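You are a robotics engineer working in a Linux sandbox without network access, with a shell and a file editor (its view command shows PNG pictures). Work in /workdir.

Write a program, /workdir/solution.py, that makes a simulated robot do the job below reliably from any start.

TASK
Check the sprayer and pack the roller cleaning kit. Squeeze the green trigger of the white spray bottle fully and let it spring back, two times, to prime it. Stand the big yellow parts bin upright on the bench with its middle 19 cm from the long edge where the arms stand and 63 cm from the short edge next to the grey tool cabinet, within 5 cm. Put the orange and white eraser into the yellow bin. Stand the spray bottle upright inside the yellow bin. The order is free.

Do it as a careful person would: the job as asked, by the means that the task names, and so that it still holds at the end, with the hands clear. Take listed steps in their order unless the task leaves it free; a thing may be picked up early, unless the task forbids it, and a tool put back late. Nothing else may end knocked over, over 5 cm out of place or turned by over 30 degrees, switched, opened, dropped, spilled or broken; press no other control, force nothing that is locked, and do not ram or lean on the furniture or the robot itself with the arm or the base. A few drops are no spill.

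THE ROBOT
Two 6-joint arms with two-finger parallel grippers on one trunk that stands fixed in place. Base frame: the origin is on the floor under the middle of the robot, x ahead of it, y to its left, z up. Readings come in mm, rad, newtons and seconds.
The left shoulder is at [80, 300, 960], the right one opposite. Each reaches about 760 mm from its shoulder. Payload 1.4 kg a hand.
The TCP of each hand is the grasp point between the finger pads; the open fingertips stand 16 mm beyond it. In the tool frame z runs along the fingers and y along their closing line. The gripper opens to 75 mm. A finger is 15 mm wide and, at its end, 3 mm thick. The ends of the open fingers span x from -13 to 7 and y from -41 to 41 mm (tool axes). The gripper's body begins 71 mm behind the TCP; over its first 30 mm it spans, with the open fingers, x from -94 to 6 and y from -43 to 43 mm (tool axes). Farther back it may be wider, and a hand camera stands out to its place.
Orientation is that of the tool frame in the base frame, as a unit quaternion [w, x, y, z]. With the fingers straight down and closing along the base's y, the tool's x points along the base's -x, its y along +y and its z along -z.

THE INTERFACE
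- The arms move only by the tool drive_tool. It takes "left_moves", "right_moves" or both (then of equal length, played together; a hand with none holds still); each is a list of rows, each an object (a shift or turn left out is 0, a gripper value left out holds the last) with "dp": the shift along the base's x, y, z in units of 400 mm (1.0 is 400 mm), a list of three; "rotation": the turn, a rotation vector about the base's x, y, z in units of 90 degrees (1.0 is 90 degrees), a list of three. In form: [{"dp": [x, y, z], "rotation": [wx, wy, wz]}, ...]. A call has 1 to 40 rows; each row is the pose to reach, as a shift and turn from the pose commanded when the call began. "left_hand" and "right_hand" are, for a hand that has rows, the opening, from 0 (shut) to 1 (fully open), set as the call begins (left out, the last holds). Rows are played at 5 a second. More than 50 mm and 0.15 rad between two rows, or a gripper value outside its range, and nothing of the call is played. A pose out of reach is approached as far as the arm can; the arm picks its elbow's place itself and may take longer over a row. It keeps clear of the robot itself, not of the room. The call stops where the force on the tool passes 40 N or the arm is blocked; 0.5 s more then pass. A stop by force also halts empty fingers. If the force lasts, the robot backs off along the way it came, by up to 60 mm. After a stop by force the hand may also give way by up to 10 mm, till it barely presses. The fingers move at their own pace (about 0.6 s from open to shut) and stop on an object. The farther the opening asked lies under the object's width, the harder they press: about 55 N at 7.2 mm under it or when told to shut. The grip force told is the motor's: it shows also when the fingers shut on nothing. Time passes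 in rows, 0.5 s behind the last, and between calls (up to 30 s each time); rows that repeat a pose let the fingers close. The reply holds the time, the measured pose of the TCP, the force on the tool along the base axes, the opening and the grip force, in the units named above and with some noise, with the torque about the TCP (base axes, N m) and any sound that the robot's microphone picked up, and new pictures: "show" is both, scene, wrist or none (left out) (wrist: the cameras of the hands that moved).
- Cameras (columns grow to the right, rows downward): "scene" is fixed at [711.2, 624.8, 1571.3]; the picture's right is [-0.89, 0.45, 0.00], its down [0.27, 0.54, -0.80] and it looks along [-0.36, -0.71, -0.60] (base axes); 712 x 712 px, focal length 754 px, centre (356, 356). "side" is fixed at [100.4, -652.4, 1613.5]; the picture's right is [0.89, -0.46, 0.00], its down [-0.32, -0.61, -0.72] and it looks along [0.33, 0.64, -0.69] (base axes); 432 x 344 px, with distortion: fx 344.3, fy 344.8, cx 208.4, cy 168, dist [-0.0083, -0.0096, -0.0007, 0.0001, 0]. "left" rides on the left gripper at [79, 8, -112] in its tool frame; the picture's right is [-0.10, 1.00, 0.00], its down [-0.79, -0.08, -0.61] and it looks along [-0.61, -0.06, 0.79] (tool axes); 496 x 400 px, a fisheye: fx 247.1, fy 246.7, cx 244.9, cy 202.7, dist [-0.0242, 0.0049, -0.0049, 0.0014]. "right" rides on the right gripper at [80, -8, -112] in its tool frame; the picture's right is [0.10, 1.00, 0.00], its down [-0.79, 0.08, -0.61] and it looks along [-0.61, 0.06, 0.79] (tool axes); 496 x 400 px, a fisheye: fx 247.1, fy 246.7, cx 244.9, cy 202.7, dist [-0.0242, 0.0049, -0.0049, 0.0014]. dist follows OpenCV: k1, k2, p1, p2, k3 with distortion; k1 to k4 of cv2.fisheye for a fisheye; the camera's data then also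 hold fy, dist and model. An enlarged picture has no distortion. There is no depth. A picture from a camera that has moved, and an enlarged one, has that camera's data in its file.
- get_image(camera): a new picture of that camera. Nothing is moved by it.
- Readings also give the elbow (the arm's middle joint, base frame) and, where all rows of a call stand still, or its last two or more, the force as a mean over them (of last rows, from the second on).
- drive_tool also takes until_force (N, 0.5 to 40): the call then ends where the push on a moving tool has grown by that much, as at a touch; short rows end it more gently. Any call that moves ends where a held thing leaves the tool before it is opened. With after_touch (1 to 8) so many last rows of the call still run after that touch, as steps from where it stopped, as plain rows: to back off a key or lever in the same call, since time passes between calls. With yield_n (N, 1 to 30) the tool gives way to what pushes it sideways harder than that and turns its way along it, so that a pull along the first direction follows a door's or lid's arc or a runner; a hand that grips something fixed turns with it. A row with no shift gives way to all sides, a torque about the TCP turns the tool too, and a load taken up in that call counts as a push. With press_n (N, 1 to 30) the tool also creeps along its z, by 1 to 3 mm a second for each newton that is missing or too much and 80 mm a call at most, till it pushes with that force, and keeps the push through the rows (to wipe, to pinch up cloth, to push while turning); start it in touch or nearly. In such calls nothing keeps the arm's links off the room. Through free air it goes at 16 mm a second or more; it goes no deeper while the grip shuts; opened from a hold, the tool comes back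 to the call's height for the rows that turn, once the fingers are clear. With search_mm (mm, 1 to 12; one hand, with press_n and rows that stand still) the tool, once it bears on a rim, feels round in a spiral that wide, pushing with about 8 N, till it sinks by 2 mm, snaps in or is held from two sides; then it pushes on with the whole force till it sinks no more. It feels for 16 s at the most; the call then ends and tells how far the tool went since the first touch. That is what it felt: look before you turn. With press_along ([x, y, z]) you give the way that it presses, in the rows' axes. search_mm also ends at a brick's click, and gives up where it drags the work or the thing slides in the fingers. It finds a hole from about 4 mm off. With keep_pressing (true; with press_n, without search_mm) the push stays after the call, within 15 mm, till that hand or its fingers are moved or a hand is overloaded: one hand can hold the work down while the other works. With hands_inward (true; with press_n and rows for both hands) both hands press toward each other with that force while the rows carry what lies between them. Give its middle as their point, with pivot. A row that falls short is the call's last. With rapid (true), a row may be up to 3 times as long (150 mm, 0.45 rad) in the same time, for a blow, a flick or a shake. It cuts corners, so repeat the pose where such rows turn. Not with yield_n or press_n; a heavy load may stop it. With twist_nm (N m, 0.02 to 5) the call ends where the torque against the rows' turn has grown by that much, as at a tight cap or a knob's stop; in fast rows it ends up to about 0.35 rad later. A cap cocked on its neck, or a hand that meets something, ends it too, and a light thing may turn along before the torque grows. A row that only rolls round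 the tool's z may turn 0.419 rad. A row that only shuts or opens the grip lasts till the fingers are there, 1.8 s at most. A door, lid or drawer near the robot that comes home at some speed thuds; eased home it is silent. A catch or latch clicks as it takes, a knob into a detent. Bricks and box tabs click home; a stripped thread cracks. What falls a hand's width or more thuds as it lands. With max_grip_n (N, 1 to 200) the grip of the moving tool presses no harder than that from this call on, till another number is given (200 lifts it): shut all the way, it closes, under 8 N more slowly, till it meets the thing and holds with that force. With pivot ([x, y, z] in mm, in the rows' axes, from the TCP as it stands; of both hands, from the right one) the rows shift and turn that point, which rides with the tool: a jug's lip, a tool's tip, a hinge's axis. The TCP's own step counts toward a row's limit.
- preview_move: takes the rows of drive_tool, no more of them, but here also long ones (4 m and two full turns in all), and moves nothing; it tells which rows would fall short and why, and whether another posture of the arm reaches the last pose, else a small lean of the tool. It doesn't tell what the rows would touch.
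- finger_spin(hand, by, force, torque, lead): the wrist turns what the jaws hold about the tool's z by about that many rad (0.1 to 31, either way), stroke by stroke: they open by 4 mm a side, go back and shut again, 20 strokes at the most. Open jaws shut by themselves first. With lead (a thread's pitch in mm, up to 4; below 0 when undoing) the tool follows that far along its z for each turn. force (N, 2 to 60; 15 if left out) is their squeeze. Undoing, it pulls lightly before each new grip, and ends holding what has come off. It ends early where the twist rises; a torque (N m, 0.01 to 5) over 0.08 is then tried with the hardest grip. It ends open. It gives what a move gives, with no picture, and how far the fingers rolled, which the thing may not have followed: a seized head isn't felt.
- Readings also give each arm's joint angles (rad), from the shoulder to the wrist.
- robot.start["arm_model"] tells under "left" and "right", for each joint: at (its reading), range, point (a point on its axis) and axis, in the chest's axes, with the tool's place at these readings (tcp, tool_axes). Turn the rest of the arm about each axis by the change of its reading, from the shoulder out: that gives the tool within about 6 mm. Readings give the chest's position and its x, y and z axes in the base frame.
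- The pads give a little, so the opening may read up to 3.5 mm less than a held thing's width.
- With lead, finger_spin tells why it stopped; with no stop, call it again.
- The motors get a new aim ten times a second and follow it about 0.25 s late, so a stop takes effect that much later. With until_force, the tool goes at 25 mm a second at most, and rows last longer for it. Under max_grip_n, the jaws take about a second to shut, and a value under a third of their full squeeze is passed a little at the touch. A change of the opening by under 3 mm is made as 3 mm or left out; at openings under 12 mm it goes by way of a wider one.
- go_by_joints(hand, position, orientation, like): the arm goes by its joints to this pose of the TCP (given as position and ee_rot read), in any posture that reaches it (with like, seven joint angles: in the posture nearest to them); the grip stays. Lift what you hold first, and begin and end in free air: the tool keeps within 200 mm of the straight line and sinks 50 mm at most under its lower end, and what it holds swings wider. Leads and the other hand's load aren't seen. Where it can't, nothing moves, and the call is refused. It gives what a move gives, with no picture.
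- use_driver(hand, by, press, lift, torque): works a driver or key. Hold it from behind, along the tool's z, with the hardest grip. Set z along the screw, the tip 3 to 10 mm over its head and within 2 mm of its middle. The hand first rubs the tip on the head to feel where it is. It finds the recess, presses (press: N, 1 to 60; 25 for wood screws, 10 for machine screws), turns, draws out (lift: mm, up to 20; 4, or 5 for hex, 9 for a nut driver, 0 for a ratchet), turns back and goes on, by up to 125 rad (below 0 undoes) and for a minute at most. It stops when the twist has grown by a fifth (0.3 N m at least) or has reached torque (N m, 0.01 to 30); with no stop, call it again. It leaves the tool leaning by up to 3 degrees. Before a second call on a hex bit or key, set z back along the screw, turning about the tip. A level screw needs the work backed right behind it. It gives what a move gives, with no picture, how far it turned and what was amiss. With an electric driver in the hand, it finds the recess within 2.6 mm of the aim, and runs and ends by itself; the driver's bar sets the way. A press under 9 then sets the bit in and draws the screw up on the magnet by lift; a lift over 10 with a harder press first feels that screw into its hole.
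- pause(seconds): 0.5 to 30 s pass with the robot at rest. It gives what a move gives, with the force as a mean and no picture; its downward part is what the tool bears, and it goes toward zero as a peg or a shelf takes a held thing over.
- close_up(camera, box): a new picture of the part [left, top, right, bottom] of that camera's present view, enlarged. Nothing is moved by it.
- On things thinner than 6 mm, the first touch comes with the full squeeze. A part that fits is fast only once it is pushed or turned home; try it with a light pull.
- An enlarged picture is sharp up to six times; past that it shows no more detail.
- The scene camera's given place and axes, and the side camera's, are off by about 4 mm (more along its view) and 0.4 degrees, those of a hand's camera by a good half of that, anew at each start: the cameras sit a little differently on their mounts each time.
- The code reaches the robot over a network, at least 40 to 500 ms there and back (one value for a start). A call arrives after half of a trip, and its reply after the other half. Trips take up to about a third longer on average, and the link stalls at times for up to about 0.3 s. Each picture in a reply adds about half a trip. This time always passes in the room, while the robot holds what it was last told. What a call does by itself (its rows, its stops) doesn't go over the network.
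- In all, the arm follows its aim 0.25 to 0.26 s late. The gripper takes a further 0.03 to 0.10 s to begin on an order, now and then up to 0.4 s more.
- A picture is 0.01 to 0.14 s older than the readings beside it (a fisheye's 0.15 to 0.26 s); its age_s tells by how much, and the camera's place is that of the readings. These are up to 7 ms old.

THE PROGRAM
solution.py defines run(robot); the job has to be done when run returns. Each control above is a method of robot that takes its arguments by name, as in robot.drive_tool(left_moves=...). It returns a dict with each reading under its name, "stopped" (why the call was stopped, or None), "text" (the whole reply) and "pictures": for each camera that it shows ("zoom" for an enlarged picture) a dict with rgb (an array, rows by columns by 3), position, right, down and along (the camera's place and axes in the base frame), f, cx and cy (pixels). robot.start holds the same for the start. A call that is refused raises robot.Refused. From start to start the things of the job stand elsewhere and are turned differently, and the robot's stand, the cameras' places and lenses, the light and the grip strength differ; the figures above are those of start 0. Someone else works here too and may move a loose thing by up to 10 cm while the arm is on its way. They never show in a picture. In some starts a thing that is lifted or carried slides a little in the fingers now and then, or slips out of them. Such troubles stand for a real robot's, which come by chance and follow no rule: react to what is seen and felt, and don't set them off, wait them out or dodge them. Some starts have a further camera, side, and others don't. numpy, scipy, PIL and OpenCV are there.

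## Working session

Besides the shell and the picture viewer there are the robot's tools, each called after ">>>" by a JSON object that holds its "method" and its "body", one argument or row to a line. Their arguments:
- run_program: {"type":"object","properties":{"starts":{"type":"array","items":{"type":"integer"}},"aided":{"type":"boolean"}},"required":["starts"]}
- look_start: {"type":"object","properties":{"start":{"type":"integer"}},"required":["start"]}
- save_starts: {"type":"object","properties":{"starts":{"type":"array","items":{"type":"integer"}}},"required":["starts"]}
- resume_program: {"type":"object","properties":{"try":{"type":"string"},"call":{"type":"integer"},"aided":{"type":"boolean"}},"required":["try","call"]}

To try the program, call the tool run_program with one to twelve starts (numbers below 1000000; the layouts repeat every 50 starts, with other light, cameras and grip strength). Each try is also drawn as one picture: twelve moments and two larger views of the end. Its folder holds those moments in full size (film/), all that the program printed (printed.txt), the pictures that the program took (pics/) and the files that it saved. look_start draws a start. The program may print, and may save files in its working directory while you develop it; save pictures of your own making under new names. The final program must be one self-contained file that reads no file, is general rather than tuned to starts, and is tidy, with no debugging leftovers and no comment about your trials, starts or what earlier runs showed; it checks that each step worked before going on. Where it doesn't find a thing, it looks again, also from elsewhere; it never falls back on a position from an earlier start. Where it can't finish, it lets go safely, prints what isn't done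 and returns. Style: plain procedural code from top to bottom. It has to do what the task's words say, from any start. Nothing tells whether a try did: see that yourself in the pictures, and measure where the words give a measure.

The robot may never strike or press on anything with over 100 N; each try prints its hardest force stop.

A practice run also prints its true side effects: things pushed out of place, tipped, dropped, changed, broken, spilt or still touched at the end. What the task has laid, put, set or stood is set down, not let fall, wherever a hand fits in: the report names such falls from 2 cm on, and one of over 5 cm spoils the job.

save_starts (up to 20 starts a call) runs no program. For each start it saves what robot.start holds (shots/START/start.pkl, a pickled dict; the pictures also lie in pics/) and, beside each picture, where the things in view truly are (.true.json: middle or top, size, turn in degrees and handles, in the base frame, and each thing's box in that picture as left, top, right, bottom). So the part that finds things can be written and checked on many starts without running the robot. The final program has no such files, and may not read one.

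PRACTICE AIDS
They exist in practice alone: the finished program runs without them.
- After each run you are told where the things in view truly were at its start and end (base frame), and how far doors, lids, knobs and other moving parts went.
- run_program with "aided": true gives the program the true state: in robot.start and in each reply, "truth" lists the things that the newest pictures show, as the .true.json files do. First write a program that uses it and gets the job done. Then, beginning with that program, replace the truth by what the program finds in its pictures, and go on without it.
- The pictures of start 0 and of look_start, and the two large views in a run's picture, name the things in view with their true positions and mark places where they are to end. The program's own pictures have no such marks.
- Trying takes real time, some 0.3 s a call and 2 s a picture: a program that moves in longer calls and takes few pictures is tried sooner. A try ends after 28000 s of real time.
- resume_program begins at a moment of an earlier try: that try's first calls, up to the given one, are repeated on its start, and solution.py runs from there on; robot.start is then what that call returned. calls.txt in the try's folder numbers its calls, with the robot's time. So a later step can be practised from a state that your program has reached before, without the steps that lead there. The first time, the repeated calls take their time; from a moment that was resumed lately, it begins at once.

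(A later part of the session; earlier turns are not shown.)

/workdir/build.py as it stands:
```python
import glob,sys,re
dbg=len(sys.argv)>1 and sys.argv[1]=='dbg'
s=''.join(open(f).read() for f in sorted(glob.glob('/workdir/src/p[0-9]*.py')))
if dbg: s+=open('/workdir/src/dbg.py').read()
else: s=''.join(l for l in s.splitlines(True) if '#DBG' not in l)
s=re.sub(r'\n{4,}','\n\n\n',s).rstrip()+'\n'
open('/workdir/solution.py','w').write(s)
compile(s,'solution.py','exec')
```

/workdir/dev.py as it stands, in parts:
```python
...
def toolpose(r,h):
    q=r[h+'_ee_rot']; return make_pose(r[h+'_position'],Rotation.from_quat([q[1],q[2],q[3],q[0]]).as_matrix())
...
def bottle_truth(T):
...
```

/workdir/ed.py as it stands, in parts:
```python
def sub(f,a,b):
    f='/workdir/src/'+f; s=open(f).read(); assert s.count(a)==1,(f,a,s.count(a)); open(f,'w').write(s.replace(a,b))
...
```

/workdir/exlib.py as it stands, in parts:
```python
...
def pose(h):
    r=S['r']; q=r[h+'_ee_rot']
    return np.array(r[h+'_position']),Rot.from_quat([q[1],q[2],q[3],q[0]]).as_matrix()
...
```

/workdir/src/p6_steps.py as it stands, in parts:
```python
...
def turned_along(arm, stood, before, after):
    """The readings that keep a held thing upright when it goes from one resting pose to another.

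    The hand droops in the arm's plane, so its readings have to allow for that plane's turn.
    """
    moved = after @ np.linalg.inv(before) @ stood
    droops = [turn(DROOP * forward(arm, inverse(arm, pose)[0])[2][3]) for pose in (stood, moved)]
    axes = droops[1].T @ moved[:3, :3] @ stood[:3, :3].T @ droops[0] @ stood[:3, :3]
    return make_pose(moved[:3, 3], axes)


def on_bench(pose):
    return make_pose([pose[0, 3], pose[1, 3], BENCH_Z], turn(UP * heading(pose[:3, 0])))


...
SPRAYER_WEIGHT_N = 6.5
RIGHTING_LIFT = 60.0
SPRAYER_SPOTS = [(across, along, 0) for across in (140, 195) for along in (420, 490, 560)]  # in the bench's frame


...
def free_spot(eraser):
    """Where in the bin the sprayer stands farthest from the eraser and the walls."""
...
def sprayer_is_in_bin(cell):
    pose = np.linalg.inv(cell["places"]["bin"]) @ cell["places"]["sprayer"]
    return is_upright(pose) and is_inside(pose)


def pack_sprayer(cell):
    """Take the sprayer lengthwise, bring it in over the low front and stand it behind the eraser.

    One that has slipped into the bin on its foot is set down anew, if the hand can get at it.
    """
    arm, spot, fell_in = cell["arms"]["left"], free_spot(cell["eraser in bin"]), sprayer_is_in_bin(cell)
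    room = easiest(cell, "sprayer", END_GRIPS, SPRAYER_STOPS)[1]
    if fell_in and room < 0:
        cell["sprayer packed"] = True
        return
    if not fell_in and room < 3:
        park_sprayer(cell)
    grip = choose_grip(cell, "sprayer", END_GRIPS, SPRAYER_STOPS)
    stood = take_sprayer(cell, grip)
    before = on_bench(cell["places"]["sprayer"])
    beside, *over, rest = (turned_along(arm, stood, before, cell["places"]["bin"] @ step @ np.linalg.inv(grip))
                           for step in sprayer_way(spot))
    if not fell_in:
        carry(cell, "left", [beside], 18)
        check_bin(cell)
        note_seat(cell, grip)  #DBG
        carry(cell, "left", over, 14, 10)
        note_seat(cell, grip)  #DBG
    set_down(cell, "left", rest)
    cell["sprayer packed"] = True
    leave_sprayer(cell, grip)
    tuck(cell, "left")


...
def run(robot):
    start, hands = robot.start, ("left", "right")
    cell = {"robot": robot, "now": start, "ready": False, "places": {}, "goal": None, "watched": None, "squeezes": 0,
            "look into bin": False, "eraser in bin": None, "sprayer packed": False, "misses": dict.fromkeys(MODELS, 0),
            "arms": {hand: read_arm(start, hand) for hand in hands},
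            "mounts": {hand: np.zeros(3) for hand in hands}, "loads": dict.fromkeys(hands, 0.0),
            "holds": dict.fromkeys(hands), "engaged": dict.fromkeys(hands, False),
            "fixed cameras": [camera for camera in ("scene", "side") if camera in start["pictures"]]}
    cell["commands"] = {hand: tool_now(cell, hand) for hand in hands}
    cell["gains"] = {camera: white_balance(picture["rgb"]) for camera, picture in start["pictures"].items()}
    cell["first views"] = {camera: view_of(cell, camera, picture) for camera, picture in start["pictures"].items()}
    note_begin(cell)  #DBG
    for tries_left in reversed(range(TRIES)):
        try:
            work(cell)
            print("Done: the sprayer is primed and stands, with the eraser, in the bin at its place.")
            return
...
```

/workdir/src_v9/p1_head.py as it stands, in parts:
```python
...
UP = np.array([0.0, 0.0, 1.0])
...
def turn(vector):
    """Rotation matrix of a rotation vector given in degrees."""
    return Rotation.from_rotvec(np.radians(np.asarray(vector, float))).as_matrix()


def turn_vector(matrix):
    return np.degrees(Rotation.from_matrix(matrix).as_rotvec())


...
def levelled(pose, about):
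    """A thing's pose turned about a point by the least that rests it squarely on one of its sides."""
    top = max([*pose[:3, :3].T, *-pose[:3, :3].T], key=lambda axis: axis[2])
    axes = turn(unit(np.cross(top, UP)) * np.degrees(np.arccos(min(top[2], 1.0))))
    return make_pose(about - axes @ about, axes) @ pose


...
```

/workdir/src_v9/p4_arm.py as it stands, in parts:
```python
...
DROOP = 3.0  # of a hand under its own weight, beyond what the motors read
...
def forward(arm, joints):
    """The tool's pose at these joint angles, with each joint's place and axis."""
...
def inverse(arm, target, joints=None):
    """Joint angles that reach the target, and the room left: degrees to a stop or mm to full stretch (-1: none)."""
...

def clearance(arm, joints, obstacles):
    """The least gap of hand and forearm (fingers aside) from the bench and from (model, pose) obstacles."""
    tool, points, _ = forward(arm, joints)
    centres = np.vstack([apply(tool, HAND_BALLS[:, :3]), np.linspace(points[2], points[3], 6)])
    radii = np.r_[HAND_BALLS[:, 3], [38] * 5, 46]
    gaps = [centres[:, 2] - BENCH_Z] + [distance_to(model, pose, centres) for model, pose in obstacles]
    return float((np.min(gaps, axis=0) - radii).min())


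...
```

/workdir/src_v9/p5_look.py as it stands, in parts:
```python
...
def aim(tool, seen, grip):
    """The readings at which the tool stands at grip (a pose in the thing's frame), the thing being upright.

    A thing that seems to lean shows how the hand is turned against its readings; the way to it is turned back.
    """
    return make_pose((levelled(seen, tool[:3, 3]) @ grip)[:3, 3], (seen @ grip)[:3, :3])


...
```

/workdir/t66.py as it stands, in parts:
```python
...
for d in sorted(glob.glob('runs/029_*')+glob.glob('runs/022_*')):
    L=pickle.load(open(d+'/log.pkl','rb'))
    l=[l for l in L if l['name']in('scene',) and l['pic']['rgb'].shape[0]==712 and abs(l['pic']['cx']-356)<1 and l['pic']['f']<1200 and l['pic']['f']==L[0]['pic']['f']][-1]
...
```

```bash
cd /workdir && python3 build.py && md5sum solution.py && d=$(ls -d runs/*_start2031 | tail -1) && echo $d && tail -42 $d/dbg.txt | cut -c1-210
```

```text
036affc02b76d9d75a75985659f77360  solution.py
runs/036_start2031
  #48 left sprayer [545.3 484.4 846.8] y-30 lean [0.6 6.3] s 0.93 T [512, 487] y150.0 t0 z860.0
  home_in 15 off [16.3  6.  14.8] [ 1.  -2.8 -6.4]
    t221 l [ 459.  531. 1053.] err [-2.8 -1.2  0.4] [ 0.2  0.1 -0.4] lead [ 3.  1. -0.] F [-2. -2.  1.] op 67.9  
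  #49 left sprayer [537.  486.8 853. ] y-31 lean [2.1 6.3] s 0.90 T [512, 487] y150.0 t0 z860.0
  home_in 15 off [-6.4  2.8 -6.2] [ 1.4  1.2 -0.9]
  home_in 4 off [-3.8  1.5 48.7] [ 1.4  1.2 -0.9]
    t224 l [ 501.  508. 1051.] err [-1.4  0.2 -8.2] [-0.8  0.5  0.1] lead [ 1. -0.  8.] F [-0.  1. -1.] op 67.9  
    t225 l [ 502.  508. 1059.] err [ 0.3 -0.1 -0.3] [-0.1  0.1  0.1] lead [ 1. -0.  9.] F [-1.  0. -2.] op 67.9  
  #50 left sprayer [540.  485.  849.2] y-33 lean [3.1 5.8] s 0.89 T [512, 487] y150.0 t0 z860.0
  home_in 4 off [3.5 1.2 3. ] [1.2 1.1 0.1]
    t227 l [ 506.  508. 1061.] err [0.3 1.  5.5] [ 0.7 -0.4  0.1] lead [ 1. -1.  3.] F [-1. -1. -1.] op 67.9  
    t228 l [ 506.  508. 1060.] err [0.2 0.9 5.3] [ 0.4 -0.3  0. ] lead [ 0. -2. -2.] F [-1. -1.  0.] op 67.9  
    t229 l [ 505.  506. 1058.] err [-0.2 -0.9  3.3] [ 0.4 -0.3  0. ] lead [ 1. -1. -6.] F [0. 0. 1.] op 67.9  
  #51 left sprayer [539.5 484.3 849.7] y-35 lean [4.  5.1] s 0.91 T [512, 487] y150.0 t0 z860.0
  home_in 4 off [ 2.6  1.7 -0.4] [ 1.9  1.2 -0.5]
    t232 l [ 532.  487. 1058.] err [-2.8 -0.8  2.5] [-0.1 -0.  -0. ] lead [ 3.  1. -2.] F [-3. -2. -1.] op 67.9  
    t233 l [ 534.  487. 1055.] err [-0.2 -0.7 -0.7] [-0.4  0.2  0.1] lead [ 3.  2. -2.] F [-4. -2.  0.] op 67.9  
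  #52 SEAT s 0.78 [ 0.2 -1.  -0.6] [ 0.4  4.3 -1.8] grip [1. 0.] T [512, 487] y150.0 t0 z860.0
    t236 l [ 535.  488. 1055.]  lead [ 2.  1. -2.] F [-1.  0. -0.] op 32.5  
    t238 l [ 533.  485. 1058.] err [-1.9 -2.2  3.1] [-0.  -0.3 -0.8] lead [ 3.  3. 41.] F [-1. -2. -8.] op 32.5  
    t240 l [ 535.  487. 1085.] err [ 0.  -1.  -7.4] [-0.5  0.3 -0.8] lead [-1. -0. 52.] F [ -1.  -0. -10.] op 32.5  
  #53 SEAT s 0.71 [-1.9 -0.2 -1.5] [-0.4  4.1  0.3] grip [1. 0.] T [512, 486] y150.0 t1 z889.0
    t246 l [ 408.  168. 1097.] err [ 0.7 -1.4  3.8] [-0.2 -0.2 -1. ] lead [-1.  2. 62.] F [ 3.  0. -6.] op 32.5  
  #54 right bin [509.3 -24.6 870.8] y144 lean [-1.4  1.7] s 0.97 T [523, -37] y-129.0 t0 z860.0
  #55 SEAT s 0.60 [ 0.6 -0.2  0.4] [ 1.8  1.8 -0.4] grip [1. 0.] T [392, 158] y145.0 t5 z903.0
    t254 l [ 564.  -31. 1099.] err [-4.3  3.3 -6. ] [ 1.7  1.5 -0. ] lead [ -3.   1. 107.] F [ -6.   4. -10.] op 32.5  
  #56 SEAT s 0.66 [-1.3 -0.5 -1.3] [-0.3  3.9  1. ] grip [1. 0.] T [545, -44] y146.0 t6 z906.0
    t257 l [ 566.  -34. 1091.] err [-2.3  1.   6.3] [0.9 0.1 0. ] lead [-3.  2. 95.] F [ 0. -1. -5.] op 32.5  
    t258 l [ 568.  -35. 1084.] err [ 0.6 -0.5 -0.3] [ 0.3  0.  -0. ] lead [-4.  3. 95.] F [-0. -1. -4.] op 32.5  
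    t261 l [ 568.  -35. 1055.] err [-0.1 -0.4 16. ] [-0.4 -1.2 -0. ] lead [-1.  1. 84.] F [ 1. -0. -4.] op 32.5  
    t264 l [ 567.  -35. 1052.] err [-0.7 -0.4 -2.7] [ 0.7  0.1 -0.2] lead [1. 0. 3.] F [-1.  0. -1.] op 32.5  
  #57 REST [-0.8 -0.8 -5.7] T [552, -49] y146.0 t8 z861.0
    t266 l [ 567.  -36. 1052.] err [-0.3 -0.3 -0.1] [0. 0. 0.] lead [0. 0. 0.] F [0. 0. 1.] op 32.5  
    t268 l [ 566.  -36. 1051.]  lead [1. 1. 1.] F [-1.  0. -1.] op 68.6  
  #58 left sprayer [578.3 -77.5 842.4] y-40 lean [2.2 3.8] s 0.66 T [556, -76] y156.0 t3 z863.0
TROUBLE the sprayer is not where it was seen
    t271 l [ 498.   19. 1043.] err [ 1.1 -1.9 -4.4] [0.2 0.4 0.2] lead [-1.  2.  4.] F [ 2. -3. -1.] op 68.6  
    t275 l [ 280.  214. 1067.] err [ 0.6 -1.8 -3.1] [-0.   0.1 -0.3] lead [-1.  2.  3.] F [ 0. -0. -3.] op 68.6  
  #59 right bin [509.8 -24.3 870.2] y144 lean [-1.4  1.7] s 0.93 T [523, -37] y-129.0 t0 z860.0
  #61 scene sprayer [547.5 -73.9 860. ] y-24 lean [-0. -0.] s 0.90 T [549, -73] y156.0 t0 z864.0
  #62 right bin [510.2 -24.2 869.7] y144 lean [-1.4  1.6] s 0.93 T [523, -37] y-129.0 t0 z860.0
  #63 look bin T [523, -37] y-129.0 t0 z860.0 sprayer T [549, -73] y156.0 t0 z864.0 eraser T [478, 4] y-39.0 t0 z864.0
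```

```bash
cd /workdir && grep -n "left sprayer\|left bin\|left eraser" runs/036_start2031/dbg.txt | cut -c1-120; ls runs/*/log.pkl | wc -l; ls runs/*/log.pkl | tr '\n' ' ' | sed 's#runs/##g; s#/log.pkl##g'; grep -n "note_seat\|note_rest" src/p*.py
```

```text
25:  #18 left sprayer [596.6 178.2 846.6] y-63 lean [ 4.1 -1.2] s 0.90 T [577, 175] y116.0 t0 z860.0
28:  #19 left sprayer [594.8 180.8 847.6] y-63 lean [ 4.5 -1.1] s 0.91 T [577, 175] y116.0 t0 z860.0
32:  #20 left sprayer [594.2 179.4 844.3] y-63 lean [ 4.7 -0.9] s 0.89 T [577, 175] y116.0 t0 z860.0
35:  #21 left sprayer [594.  179.4 844.3] y-63 lean [ 4.8 -0.9] s 0.90 T [577, 175] y116.0 t0 z860.0
54:  #26 left sprayer [530.5 488.8 844.1] y-24 lean [4.7 2. ] s 0.80 T [513, 489] y155.0 t0 z860.0
59:  #27 left sprayer [530.5 487.8 847.8] y-24 lean [4.2 1.3] s 0.85 T [513, 488] y155.0 t0 z860.0
63:  #28 left sprayer [529.1 488.6 845.9] y-23 lean [4.1 1.8] s 0.87 T [513, 488] y155.0 t0 z860.0
66:  #29 left sprayer [528.4 488.5 846.2] y-23 lean [4.3 2.2] s 0.87 T [513, 488] y155.0 t0 z860.0
78:  #34 left sprayer [529.2 488.1 843.9] y-29 lean [4.4 2.2] s 0.81 T [512, 488] y150.0 t0 z860.0
83:  #35 left eraser [470.1 217.3 857. ] y53 lean [ 4. -2.] s 0.93 T [468, 209] y52.0 t0 z860.0
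88:  #36 left eraser [470.5 216.9 856. ] y53 lean [ 4.2 -2. ] s 0.93 T [468, 209] y52.0 t0 z860.0
119:  #42 left bin [530.9 -24.7 846.4] y142 lean [ 5.2 -2.4] s 0.83 T [523, -37] y-129.0 t0 z860.0
122:  #43 left bin [528.7 -25.3 847. ] y142 lean [ 4.9 -2.3] s 0.92 T [523, -37] y-129.0 t0 z860.0
132:  #45 left bin [532.2 -26.9 835.1] y141 lean [ 2.9 -2.2] s 0.92 T [523, -37] y-129.0 t0 z860.0
133:  #46 left eraser [467.3  -3.7 837.7] y-39 lean [-2.  -5.4] s 0.90 T [478, 4] y-39.0 t0 z864.0
142:  #48 left sprayer [545.3 484.4 846.8] y-30 lean [0.6 6.3] s 0.93 T [512, 487] y150.0 t0 z860.0
145:  #49 left sprayer [537.  486.8 853. ] y-31 lean [2.1 6.3] s 0.90 T [512, 487] y150.0 t0 z860.0
150:  #50 left sprayer [540.  485.  849.2] y-33 lean [3.1 5.8] s 0.89 T [512, 487] y150.0 t0 z860.0
155:  #51 left sprayer [539.5 484.3 849.7] y-35 lean [4.  5.1] s 0.91 T [512, 487] y150.0 t0 z860.0
176:  #58 left sprayer [578.3 -77.5 842.4] y-40 lean [2.2 3.8] s 0.66 T [556, -76] y156.0 t3 z863.0
96
004_start7 005_start7 006_start0 006_start7 007_start7 008_start0 008_start2 008_start7 009_start0 009_start2 009_start4 009_start9 010_start1 010_start2 010_start3 010_start5 010_start6 010_start9 011_start10 011_start11 011_start12 011_start13 011_start14 011_start15 011_start16 011_start17 011_start18 011_start19 011_start5 011_start8 012_start14 012_start18 012_start50 012_start51 012_start52 012_start53 012_start54 012_start55 012_start56 012_start57 012_start58 012_start59 013_start109 013_start59 013_start60 013_start61 013_start62 013_start63 013_start64 013_start65 013_start66 013_start67 013_start68 013_start69 014_start100 014_start102 014_start106 014_start111 014_start112 014_start117 016_start158 022_start20 022_start212 022_start24 022_start25 022_start29 022_start73 024_start25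 025_start25 026_start1 026_start11 026_start14 026_start3 026_start5 026_start8 027_start1 027_start14 027_start15 027_start18 028_start1 028_start15 028_start2 028_start3 029_start120 029_start256 029_start262 029_start266 029_start275 029_start277 029_start281 029_start70 033_start43 033_start46 033_start93 033_start96 036_start2031 src/p6_steps.py:73:    note_rest(cell, hand, rest)  #DBG
src/p6_steps.py:191:    note_seat(cell, grip)  #DBG
src/p6_steps.py:193:    note_seat(cell, grip)  #DBG
src/p6_steps.py:222:    note_seat(cell, grip)  #DBG
src/p6_steps.py:598:        note_seat(cell, grip)  #DBG
src/p6_steps.py:600:        note_seat(cell, grip)  #DBG
```

```bash
cd /workdir && cat > t80.py <<'E'
from dev import *
D=[]
for f in sorted(glob.glob('runs/*/log.pkl')):
    run=f.split('/')[1]
    if int(run[:3])<11: continue
    L=pickle.load(open(f,'rb'))
    leans=[]; i=0
    ok=lambda l:'cleaner spray' in l['seen'] and 'cleaner spray trigger' in l['seen']
    def rec(l):
        j=l['r']['left_joint angles']; T=toolpose(l['r'],'left')
        return dict(tool=T,j=np.array(j),pitch=turn(UP*np.degrees(j[0]))[:,1],true=bottle_truth(l['truth']) if ok(l) else None,fits=[x for x in l['fits'] if x[1] is not None],op=l['r']['left_opening'],t=l['r']['time_s'],tilt=l['truth'].get('cleaner spray',{}).get('tilt'),foot=l['truth'].get('cleaner spray',{}).get('foot_top_z',[0])[0])
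    seq=[(l.get('loads',{}).get('left',0),rec(l)) for l in L if l['name']=='left']
    k=0
    while k<len(seq):
        if seq[k][0]>3:
            m=k
            while m<len(seq) and seq[m][0]>3: m+=1
            D.append(dict(run=run,before=[s[1] for s in seq[:k] if s[0]==0],held=[s[1] for s in seq[k:m]],after=[s[1] for s in seq[m:m+2]]))
            k=m
        else: k+=1
pickle.dump(D,open('t80.pkl','wb'))
print(len(D), sum(len(d['held'])>=2 and d['held'][-1]['true'] is not None for d in D))
E
python3 t80.py && cat > t81.py <<'E'
from dev import *
D=pickle.load(open('t80.pkl','rb'))
rows=[]
for d in D:
    h=d['held']
    if len(h)<2 or h[-1]['true'] is None or len(d['before'])<3: continue
    home=d['before'][-2]; seat=d['before'][-1]; end=h[-1]
    if not home['fits'] or home['true'] is None or home['true'][2,2]<0.99 or end['true'][2,2]<0.93 or end['op']<28: continue
    seen=home['fits'][-1][1]
    lean=np.degrees(np.cross(UP,seen[:3,2]))   # rotation vector of the seen thing
    dR=end['tool'][:3,:3]@seat['tool'][:3,:3].T
    tilt=np.degrees(np.cross(UP,end['true'][:3,2]))
    a_read=np.degrees(np.cross(UP,dR@UP))
    tw=np.degrees(end['j'][5]-seat['j'][5])
    z=seat['tool'][:3,2]
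    rows.append(dict(run=d['run'],lean=lean,tilt=tilt,read=a_read,dR=dR,p0=seat['pitch'],p1=end['pitch'],z0=z,z1=end['tool'][:3,2],tw=tw,d=d,n=len(h)))
pickle.dump(rows,open('t81.pkl','wb'))
print(len(rows))
T=np.array([np.linalg.norm(r['tilt']) for r in rows]); print('tilt mean %.1f'%T.mean(),np.percentile(T,[50,75,90,100]))
for r in rows[-30:]:
    z=r['z1']; y=np.cross(UP,z)
    print(r['run'],r['n'],'twist %4.0f'%r['tw'],'droop seen %5.1f'%(-r['lean']@r['p0']),'lean across %5.1f'%(r['lean']@np.cross(r['p0'],UP)),'tilt roll %5.1f pitch %5.1f'%(r['tilt']@z,r['tilt']@y),'read roll %5.1f pitch %5.1f'%(r['read']@z,r['read']@y))
E
python3 t81.py
```

```text
141 116
111
tilt mean 2.1 [ 1.8  2.7  3.7 10.5]
028_start2 2 twist   57 droop seen   0.0 lean across  -0.5 tilt roll  -1.1 pitch   1.6 read roll  -2.1 pitch   1.7
028_start2 3 twist  -59 droop seen   0.5 lean across  -1.3 tilt roll   1.7 pitch   2.2 read roll   2.4 pitch   0.2
028_start3 2 twist   15 droop seen   1.0 lean across  -0.2 tilt roll   0.4 pitch   0.6 read roll  -0.1 pitch   0.8
028_start3 3 twist   69 droop seen  -0.5 lean across   4.8 tilt roll   1.1 pitch   1.7 read roll  -3.1 pitch  -0.6
029_start120 2 twist   56 droop seen   0.8 lean across  -2.8 tilt roll  -0.6 pitch   1.0 read roll  -3.1 pitch   1.1
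029_start120 3 twist  -37 droop seen   4.0 lean across  -1.8 tilt roll   1.1 pitch   0.8 read roll   1.5 pitch  -0.5
029_start256 2 twist  -32 droop seen   0.6 lean across   2.6 tilt roll   0.5 pitch   0.6 read roll   1.2 pitch   1.1
029_start256 3 twist  -84 droop seen  -0.8 lean across  -0.8 tilt roll   2.3 pitch   2.0 read roll   3.2 pitch  -0.2
029_start262 2 twist   -2 droop seen  -0.6 lean across   1.8 tilt roll  -0.6 pitch  -0.3 read roll   0.6 pitch  -0.1
029_start262 3 twist   59 droop seen  -1.6 lean across   1.1 tilt roll  -1.7 pitch   1.8 read roll  -2.1 pitch   0.0
029_start266 2 twist  -28 droop seen  -0.5 lean across   0.1 tilt roll   0.0 pitch   1.2 read roll   0.8 pitch   1.4
029_start266 3 twist   67 droop seen  -2.0 lean across  -0.4 tilt roll  -1.7 pitch   1.5 read roll  -2.6 pitch   0.1
029_start275 2 twist   -8 droop seen   3.4 lean across   4.7 tilt roll   0.0 pitch   1.1 read roll   0.2 pitch   0.5
029_start275 3 twist  -40 droop seen   7.7 lean across  -2.0 tilt roll  -1.2 pitch   5.1 read roll   2.0 pitch  -0.3
029_start277 2 twist   -5 droop seen   0.2 lean across   2.4 tilt roll  -0.3 pitch  -0.0 read roll   0.7 pitch   0.2
029_start277 3 twist  -63 droop seen  -1.1 lean across  -1.2 tilt roll   3.5 pitch   0.8 read roll   3.2 pitch  -0.3
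029_start281 2 twist    8 droop seen  -3.9 lean across   3.2 tilt roll  -0.2 pitch   1.7 read roll   0.8 pitch   0.9
029_start281 3 twist   63 droop seen   1.0 lean across  -6.4 tilt roll  -5.1 pitch  -2.4 read roll  -1.9 pitch   0.3
029_start70 2 twist   56 droop seen   0.2 lean across  -3.0 tilt roll  -0.0 pitch   0.9 read roll  -2.8 pitch   1.3
029_start70 3 twist  -37 droop seen   4.5 lean across  -2.7 tilt roll   1.1 pitch   1.4 read roll   1.7 pitch   0.1
033_start43 2 twist  -26 droop seen   0.8 lean across   3.8 tilt roll   0.1 pitch   0.6 read roll   1.3 pitch   0.8
033_start43 3 twist  -54 droop seen  -2.2 lean across   1.0 tilt roll   2.3 pitch   0.9 read roll   2.5 pitch  -0.3
033_start46 2 twist   55 droop seen  -1.5 lean across   2.0 tilt roll  -2.7 pitch   2.9 read roll  -1.8 pitch   1.6
033_start46 3 twist   53 droop seen  -2.4 lean across  -0.4 tilt roll  -1.7 pitch   0.7 read roll  -2.1 pitch  -0.0
033_start93 2 twist  -24 droop seen   0.9 lean across   3.9 tilt roll   0.3 pitch   0.6 read roll   1.3 pitch   1.1
033_start93 3 twist  -36 droop seen  -2.1 lean across   0.3 tilt roll   2.2 pitch   1.4 read roll   2.0 pitch  -0.1
033_start96 2 twist   56 droop seen  -0.7 lean across   2.4 tilt roll  -2.4 pitch   2.8 read roll  -1.4 pitch   1.8
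033_start96 3 twist   58 droop seen  -1.9 lean across   0.4 tilt roll  -1.7 pitch   1.2 read roll  -2.0 pitch   0.1
036_start2031 2 twist    9 droop seen  -3.8 lean across   3.0 tilt roll   0.2 pitch   1.7 read roll   1.1 pitch   0.8
036_start2031 3 twist   66 droop seen   0.2 lean across  -6.5 tilt roll  -5.6 pitch  -2.5 read roll  -1.7 pitch   0.2
```

```bash
cd /workdir && sed -i 's/turn(UP\*np.degrees(j\[0\]))/turn(-UP*np.degrees(j[0]))/' t80.py && python3 t80.py && python3 t81.py >/dev/null && cat > t82.py <<'E'
from dev import *
rows=pickle.load(open('t81.pkl','rb'))
rows=[r for r in rows if np.linalg.norm(r['tilt'])<9]
# residual tilt not explained by the readings = E1 - dR E0 ; E = a*pitch + b*z
Y=[];X=[];lab=[]
for r in rows:
    y=(r['tilt']-r['read'])[:2]
    base=(r['p1']-r['dR']@r['p0'])[:2]
    seen=-r['lean']@r['p0']; across=r['lean']@np.cross(r['p0'],UP)
    # median droop over all earlier sprayer sightings of this run
    ds=[-np.degrees(np.cross(UP,b['fits'][-1][1][:3,2]))@b['pitch'] for b in r['d']['before'] if b['fits'] and b['fits'][-1][2]>0.75 and b['op']>45 and b['fits'][-1][0]=='sprayer' and b['fits'][-1][1][2,2]>0.9]
    r['med']=np.median(ds); r['seen']=seen; r['y']=y; r['base']=base
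    hy=np.cross(UP,r['z1'])[:2]; r['hy']=hy
def ev(name,feat):
    X=np.vstack([np.array(feat(r)).T for r in rows]); Y=np.concatenate([r['y'] for r in rows])
    c=np.linalg.lstsq(X,Y,rcond=None)[0]; res=np.linalg.norm((Y-X@c).reshape(-1,2),axis=1)
    print(name,np.round(c,2),'rms %.2f'%np.sqrt((res**2).mean()),np.percentile(res,[50,75,90,97,100])); return res
ev('const',lambda r:[r['base']])
r0=ev('const+pitch',lambda r:[r['base'],r['hy']])
r1=ev('seen',lambda r:[r['base'],r['hy'],r['base']*r['seen']])
r2=ev('median',lambda r:[r['base'],r['hy'],r['base']*r['med']])
ev('both',lambda r:[r['base'],r['hy'],r['base']*r['med'],r['base']*r['seen']])
lay={}
for r,a,b in zip(rows,r0,r1):
    n=int(r['run'].split('start')[1]); 
    if np.linalg.norm(r['base'])>0.5: lay.setdefault(n%50,[]).append('%d: %.1f/%.1f (%.1f>%.1f)'%(n,r['seen'],r['y']@r['base']/(r['base']@r['base']),a,b))
for k in sorted(lay): print(k,' | '.join(lay[k][:4]))
E
python3 t82.py
```

```text
141 116
const [1.7] rms 2.14 [1.3 1.9 3.1 5.7 7. ]
const+pitch [1.6 0.7] rms 2.01 [1.1 1.8 2.8 5.5 6.9]
seen [1.3 0.7 0.7] rms 1.50 [1.  1.6 2.2 2.7 6.7]
median [1.2 0.7 0.8] rms 1.40 [0.9 1.4 2.  2.9 6.7]
both [1.2 0.7 0.5 0.3] rms 1.31 [0.9 1.3 1.6 2.2 6.8]
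0 50: 1.8/2.5 (1.1>0.6) | 50: 1.1/4.5 (3.2>2.6) | 100: 2.5/4.2 (2.2>1.6) | 100: 1.1/4.5 (3.4>2.8)
1 51: -1.3/-0.2 (0.7>0.2) | 51: -3.0/0.4 (1.8>0.8) | 1: 0.0/-1.0 (2.8>2.5)
2 52: -0.6/1.3 (0.5>0.8) | 52: 0.1/1.4 (0.8>0.8) | 102: -0.3/0.4 (0.4>0.2) | 2: -0.1/0.9 (0.3>0.1)
3 53: 3.0/3.1 (1.4>0.4) | 53: 1.0/3.2 (1.3>1.0) | 3: 3.9/4.2 (2.7>1.0)
4 54: 2.2/4.2 (2.5>1.6) | 54: 5.8/3.8 (1.9>1.8)
5 55: -3.3/1.6 (0.7>2.0)
6 56: 1.0/2.3 (0.9>0.7) | 56: -0.5/1.7 (1.3>1.4) | 106: 1.2/2.0 (0.7>0.4) | 106: -0.2/1.1 (1.0>0.7)
7 57: 3.5/2.7 (1.2>1.6)
8 58: 4.7/3.3 (1.7>2.0) | 158: 4.0/3.7 (2.0>0.8)
9 59: 0.7/3.0 (1.6>1.5) | 59: 2.3/1.9 (0.1>1.5) | 109: 0.7/2.7 (1.4>1.3) | 109: 1.9/1.6 (1.3>1.8)
10 60: -0.3/1.3 (1.0>0.8)
11 61: 0.5/1.7 (0.6>0.6) | 61: 0.4/2.4 (0.6>0.6) | 111: 0.8/1.9 (0.8>0.6) | 111: 0.7/2.6 (0.7>0.5)
12 62: -0.6/1.3 (1.1>0.9) | 112: -0.4/1.5 (0.5>0.2) | 212: -0.1/1.4 (1.4>1.3) | 262: 0.1/1.3 (0.9>0.8)
13 63: -1.3/-1.2 (2.5>1.5) | 63: -0.8/-0.9 (3.1>2.3)
14 14: 3.5/6.7 (4.5>2.7) | 64: 3.6/6.7 (3.8>2.2) | 14: 6.9/7.9 (5.8>1.9)
15 65: -0.2/-0.3 (1.4>1.1) | 65: 2.6/2.0 (0.5>1.3)
16 66: -0.8/0.7 (1.5>0.4) | 266: -0.8/1.3 (0.7>0.3)
17 67: 3.3/3.9 (2.2>0.2) | 117: 3.4/4.1 (2.1>0.1)
18 18: 0.7/0.1 (2.5>2.7) | 68: 1.1/0.2 (2.0>2.4)
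19 69: -3.0/-1.9 (1.7>0.4) | 69: -2.9/-2.9 (4.2>2.5)
20 20: 0.8/2.1 (1.0>0.8) | 20: 4.1/2.4 (0.7>1.6) | 120: 1.1/2.4 (1.2>0.9) | 120: 3.6/1.8 (0.4>1.7)
23 73: -3.8/0.8 (1.3>1.7)
24 24: -1.6/2.4 (1.4>2.6) | 24: -3.3/2.6 (1.8>4.1)
25 275: 7.2/8.4 (4.6>2.1)
27 277: -1.3/0.4 (1.7>0.7)
29 29: -0.8/1.6 (0.4>0.4)
31 281: -6.1/-3.9 (6.3>1.9) | 2031: -6.4/-4.3 (6.9>2.1)
43 43: -2.3/0.8 (1.1>0.7) | 93: -2.1/1.2 (1.0>0.9)
46 46: -2.1/-1.6 (2.5>1.1) | 46: -0.2/0.8 (1.1>0.7) | 96: -1.5/-1.5 (2.6>1.4) | 96: 0.5/0.9 (1.1>1.2)
```

```bash
cd /workdir && cat >> t82.py <<'E'
print()
def finals(r):
    B=[b for b in r['d']['before'][:-1] if b['fits'] and b['fits'][-1][2]>0.55]
    out=[]
    for k,b in enumerate(B):
        n,p,s=b['fits'][-1]
        d=turn_vector(levelled(p,b['tool'][:3,3])[:3,:3]@p[:3,:3].T)@b['pitch']
        last=k==len(B)-1 or B[k+1]['fits'][-1][0]!=n or B[k+1]['t']-b['t']>7.5
        out.append((n,d,last,b['op']))
    return out
for r in rows: r['F']=finals(r)
def val(r,names,lastonly,f):
    v=[d for n,d,last,op in r['F'] if n in names and (last or not lastonly)]
    return f(v)
for names in (('sprayer',),('sprayer','bin'),('sprayer','bin','eraser')):
    for lastonly in (True,False):
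        for f in (np.mean,np.median):
            ev('%s %s %s'%(names,lastonly,f.__name__),lambda r:[r['base'],r['hy'],r['base']*val(r,names,lastonly,f)])
def fixed(name,g):
    res=np.array([np.linalg.norm(r['y']-g(r)*r['base']) for r in rows]); print(name,'rms %.2f'%np.sqrt((res**2).mean()),np.percentile(res,[50,75,90,97,100]))
fixed('now',lambda r:3.0)
for a in (1.0,1.5,2.0):
  for b in (0.8,1.0):
    fixed('%.1f+%.1f*mean finals'%(a,b),lambda r:a+b*val(r,('sprayer','bin','eraser'),True,np.mean))
E
python3 t82.py | tail -20
python3 - <<'E'
import os; os.chdir('/workdir')
from dev import *
import sys
out={}
for f in sorted(glob.glob('runs/*/log.pkl')):
    run=f.split('/')[1]
    if int(run[:3])<22: continue
    L=pickle.load(open(f,'rb')); v=[]
    for l in L:
        if l['name']=='right' and l['fits'] and l['fits'][-1][1] is not None and l['fits'][-1][2]>0.8:
            T=toolpose(l['r'],'right'); p=l['fits'][-1][1]
            if T[2,3]>1065 and np.hypot(T[0,3]-80,T[1,3]+300)<260: continue
            ax=turn(UP*np.degrees(l['r']['right_joint angles'][0]))[:,1]
            v.append(turn_vector(levelled(p,T[:3,3])[:3,:3]@p[:3,:3].T)@ax)
    if v: out[int(run.split('start')[1])]=(round(float(np.mean(v)),1),round(float(np.std(v)),1))
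print(out)
E
```

```text
('sprayer',) True mean [1.3 0.7 0.9] rms 1.29 [0.9 1.3 1.7 2.2 6.8]
('sprayer',) True median [1.4 0.8 0.7] rms 1.42 [0.9 1.4 2.1 2.8 6.7]
('sprayer',) False mean [1.2 0.7 0.9] rms 1.31 [0.9 1.4 1.8 2.2 6.8]
('sprayer',) False median [1.3 0.8 0.8] rms 1.41 [0.9 1.4 2.2 2.9 6.7]
('sprayer', 'bin') True mean [1.1 0.7 0.9] rms 1.28 [0.9 1.3 1.7 2.2 6.8]
('sprayer', 'bin') True median [1.  0.7 0.8] rms 1.30 [0.9 1.3 1.7 2.4 6.8]
('sprayer', 'bin') False mean [1.1 0.7 0.9] rms 1.29 [0.9 1.3 1.7 2.2 6.8]
('sprayer', 'bin') False median [1.1 0.7 0.8] rms 1.35 [0.8 1.4 1.8 2.4 6.8]
('sprayer', 'bin', 'eraser') True mean [1.2 0.7 0.9] rms 1.28 [0.9 1.3 1.7 2.1 6.8]
('sprayer', 'bin', 'eraser') True median [1.2 0.7 0.8] rms 1.31 [0.9 1.3 1.8 2.3 6.8]
('sprayer', 'bin', 'eraser') False mean [1.1 0.8 0.9] rms 1.28 [0.9 1.3 1.7 2.1 6.8]
('sprayer', 'bin', 'eraser') False median [1.2 0.7 0.9] rms 1.32 [0.9 1.3 1.8 2.4 6.8]
now rms 2.38 [1.5 2.2 3.7 4.9 8. ]
1.0+0.8*mean finals rms 1.52 [1.2 1.5 2.  2.8 7.5]
1.0+1.0*mean finals rms 1.50 [1.1 1.6 2.  2.4 7.6]
1.5+0.8*mean finals rms 1.49 [1.1 1.6 2.  2.4 7.5]
1.5+1.0*mean finals rms 1.49 [1.1 1.5 2.  2.5 7.6]
2.0+0.8*mean finals rms 1.57 [1.1 1.7 2.3 2.7 7.6]
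2.0+1.0*mean finals rms 1.58 [1.2 1.7 2.2 2.6 7.7]
{20: (2.2, 1.0), 212: (-2.0, 1.6), 24: (1.7, 0.9), 25: (-0.3, 0.2), 29: (1.8, 0.1), 73: (1.2, 1.4), 11: (2.2, 0.6), 14: (-3.5, 0.5), 1: (0.0, 1.9), 2: (2.2, 0.4), 3: (-1.7, 0.6), 120: (2.7, 1.4), 256: (-0.7, 1.0), 262: (-0.8, 1.9), 266: (-4.4, 0.9), 275: (-0.0, 0.5), 277: (2.9, 0.4), 281: (2.6, 0.1), 70: (2.4, 1.1), 43: (0.2, 1.3), 46: (2.7, 0.1), 93: (0.8, 1.0), 96: (3.1, 0.3), 2031: (2.6, 0.2)}
```

```bash
cd /workdir && grep -n "DROOP\|turned_along" src/p*.py geo.py t67.py | cut -c1-170; sed -n '/^def home_in/,/^    return aim/p' src/p5_look.py src/p6_steps.py
```

```text
src/p4_arm.py:7:DROOP = 3.0  # of a hand under its own weight, beyond what the motors read
src/p6_steps.py:88:def turned_along(arm, stood, before, after):
src/p6_steps.py:94:    droops = [turn(DROOP * forward(arm, inverse(arm, pose)[0])[2][3]) for pose in (stood, moved)]
src/p6_steps.py:220:    rest = turned_along(arm, stood, on_bench(cell["places"]["sprayer"]), after)
src/p6_steps.py:247:    for roll, rise, swings in ((0, 90 + 2 * DROOP, (0, 30, -30)), (180, 0, (85, -85))):
src/p6_steps.py:457:    rests = [turned_along(cell["arms"]["right"], stood, before, pose) for pose in bin_way(before, way[-1], twist)]
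src/p6_steps.py:593:    beside, *over, rest = (turned_along(arm, stood, before, cell["places"]["bin"] @ step @ np.linalg.inv(grip))
geo.py:68:dev.braced=lambda a,p,l:p; dev.DROOP=0.; dev.white_balance=lambda r,*a:1; dev.view_of=lambda *a:None
def home_in(cell, hand, name, stops, grip):
    """Close in on a grip, looking and correcting at each stop: a pose in the thing's frame and the mm allowed.

    Gives the readings at which the tool will be at the grip, and notes where the thing stands.
    """
    tool = tool_now(cell, hand)
    seen = see_from_hand(cell, hand, name, cell["places"][name])
    for stop, allowed in stops:
        for _ in range(3):
            target = aim(tool, seen, stop)
            note('  home_in', allowed, 'off', (np.linalg.inv(tool) @ target)[:3, 3], turn_vector((np.linalg.inv(tool) @ target)[:3, :3]))  #DBG
            if near(tool, target, allowed):
                break
            go(cell, hand, [target], 18, allowed)
            tool = tool_now(cell, hand)
            seen = see_from_hand(cell, hand, name, target @ np.linalg.inv(stop), 1.0, 25)
    cell["places"][name] = levelled(seen, tool[:3, 3])
    return aim(tool, seen, grip)
```

```bash
cd /workdir && python3 - <<'E'
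from ed import *
import re
sub('p4_arm.py','DROOP = 3.0  # of a hand under its own weight, beyond what the motors read','LOAD_DROOP = 1.5  # of a hand under a load, beyond what the motors read')
sub('p5_look.py','''    Gives the readings at which the tool will be at the grip, and notes where the thing stands.
''','''    Gives the readings at which the tool will be at the grip; notes where the thing stands and how the hand droops.
''')
sub('p5_look.py','''    cell["places"][name] = levelled(seen, tool[:3, 3])
    return aim(tool, seen, grip)''','''    place = cell["places"][name] = levelled(seen, tool[:3, 3])
    cell["droops"][hand].append(turn_vector(place[:3, :3] @ seen[:3, :3].T) @ pitch_axis(cell["arms"][hand], tool))
    return aim(tool, seen, grip)''')
sub('p4_arm.py','''def clearance(arm, joints, obstacles):''','''def pitch_axis(arm, pose):
    """The normal of the arm's plane with the tool at a pose."""
    return forward(arm, inverse(arm, pose)[0])[2][3]


def clearance(arm, joints, obstacles):''')
sub('p6_steps.py','def turned_along(arm, stood, before, after):','def turned_along(cell, hand, stood, before, after):')
sub('p6_steps.py','''    moved = after @ np.linalg.inv(before) @ stood
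    droops = [turn(DROOP * forward(arm, inverse(arm, pose)[0])[2][3]) for pose in (stood, moved)]
''','''    moved, droop = after @ np.linalg.inv(before) @ stood, np.mean(cell["droops"][hand]) + LOAD_DROOP
    droops = [turn(droop * pitch_axis(cell["arms"][hand], pose)) for pose in (stood, moved)]
''')
sub('p6_steps.py','turned_along(arm, stood, on_bench(','turned_along(cell, "left", stood, on_bench(')
sub('p6_steps.py','90 + 2 * DROOP','RIGHTING_RISE')
sub('p6_steps.py','RIGHTING_LIFT = 60.0\n','RIGHTING_LIFT = 60.0\nRIGHTING_RISE = 96.0  # past upright, as a hand droops when it comes level\n')
sub('p6_steps.py','turned_along(cell["arms"]["right"], stood,','turned_along(cell, "right", stood,')
sub('p6_steps.py','''    beside, *over, rest = (turned_along(arm, stood, before, cell["places"]["bin"] @ step @ np.linalg.inv(grip))
''','''    beside, *over, rest = (turned_along(cell, "left", stood, before, cell["places"]["bin"] @ step @ np.linalg.inv(grip))
''')
sub('p6_steps.py','''    arm, spot, fell_in = cell["arms"]["left"], free_spot(cell["eraser in bin"]), sprayer_is_in_bin(cell)''','''    spot, fell_in = free_spot(cell["eraser in bin"]), sprayer_is_in_bin(cell)''')
sub('p6_steps.py','''            "holds": dict.fromkeys(hands), "engaged": dict.fromkeys(hands, False),
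''','''            "holds": dict.fromkeys(hands), "engaged": dict.fromkeys(hands, False),
            "droops": {hand: [] for hand in hands},
''')
E
python3 build.py && awk 'length>120' solution.py; diff final_v4.py solution.py | grep '^>' ; python3 build.py dbg
```

```text
> LOAD_DROOP = 1.5  # of a hand under a load, beyond what the motors read
> def pitch_axis(arm, pose):
>     """The normal of the arm's plane with the tool at a pose."""
>     return forward(arm, inverse(arm, pose)[0])[2][3]
> 
> 
>     Gives the readings at which the tool will be at the grip; notes where the thing stands and how the hand droops.
>     place = cell["places"][name] = levelled(seen, tool[:3, 3])
>     cell["droops"][hand].append(turn_vector(place[:3, :3] @ seen[:3, :3].T) @ pitch_axis(cell["arms"][hand], tool))
> def turned_along(cell, hand, stood, before, after):
>     moved, droop = after @ np.linalg.inv(before) @ stood, np.mean(cell["droops"][hand]) + LOAD_DROOP
>     droops = [turn(droop * pitch_axis(cell["arms"][hand], pose)) for pose in (stood, moved)]
> RIGHTING_RISE = 96.0  # past upright, as a hand droops when it comes level
>     rest = turned_along(cell, "left", stood, on_bench(cell["places"]["sprayer"]), after)
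>     for roll, rise, swings in ((0, RIGHTING_RISE, (0, 30, -30)), (180, 0, (85, -85))):
>     rests = [turned_along(cell, "right", stood, before, pose) for pose in bin_way(before, way[-1], twist)]
>     spot, fell_in = free_spot(cell["eraser in bin"]), sprayer_is_in_bin(cell)
>     beside, *over, rest = (turned_along(cell, "left", stood, before, cell["places"]["bin"] @ step @ np.linalg.inv(grip))
>             "droops": {hand: [] for hand in hands},
```

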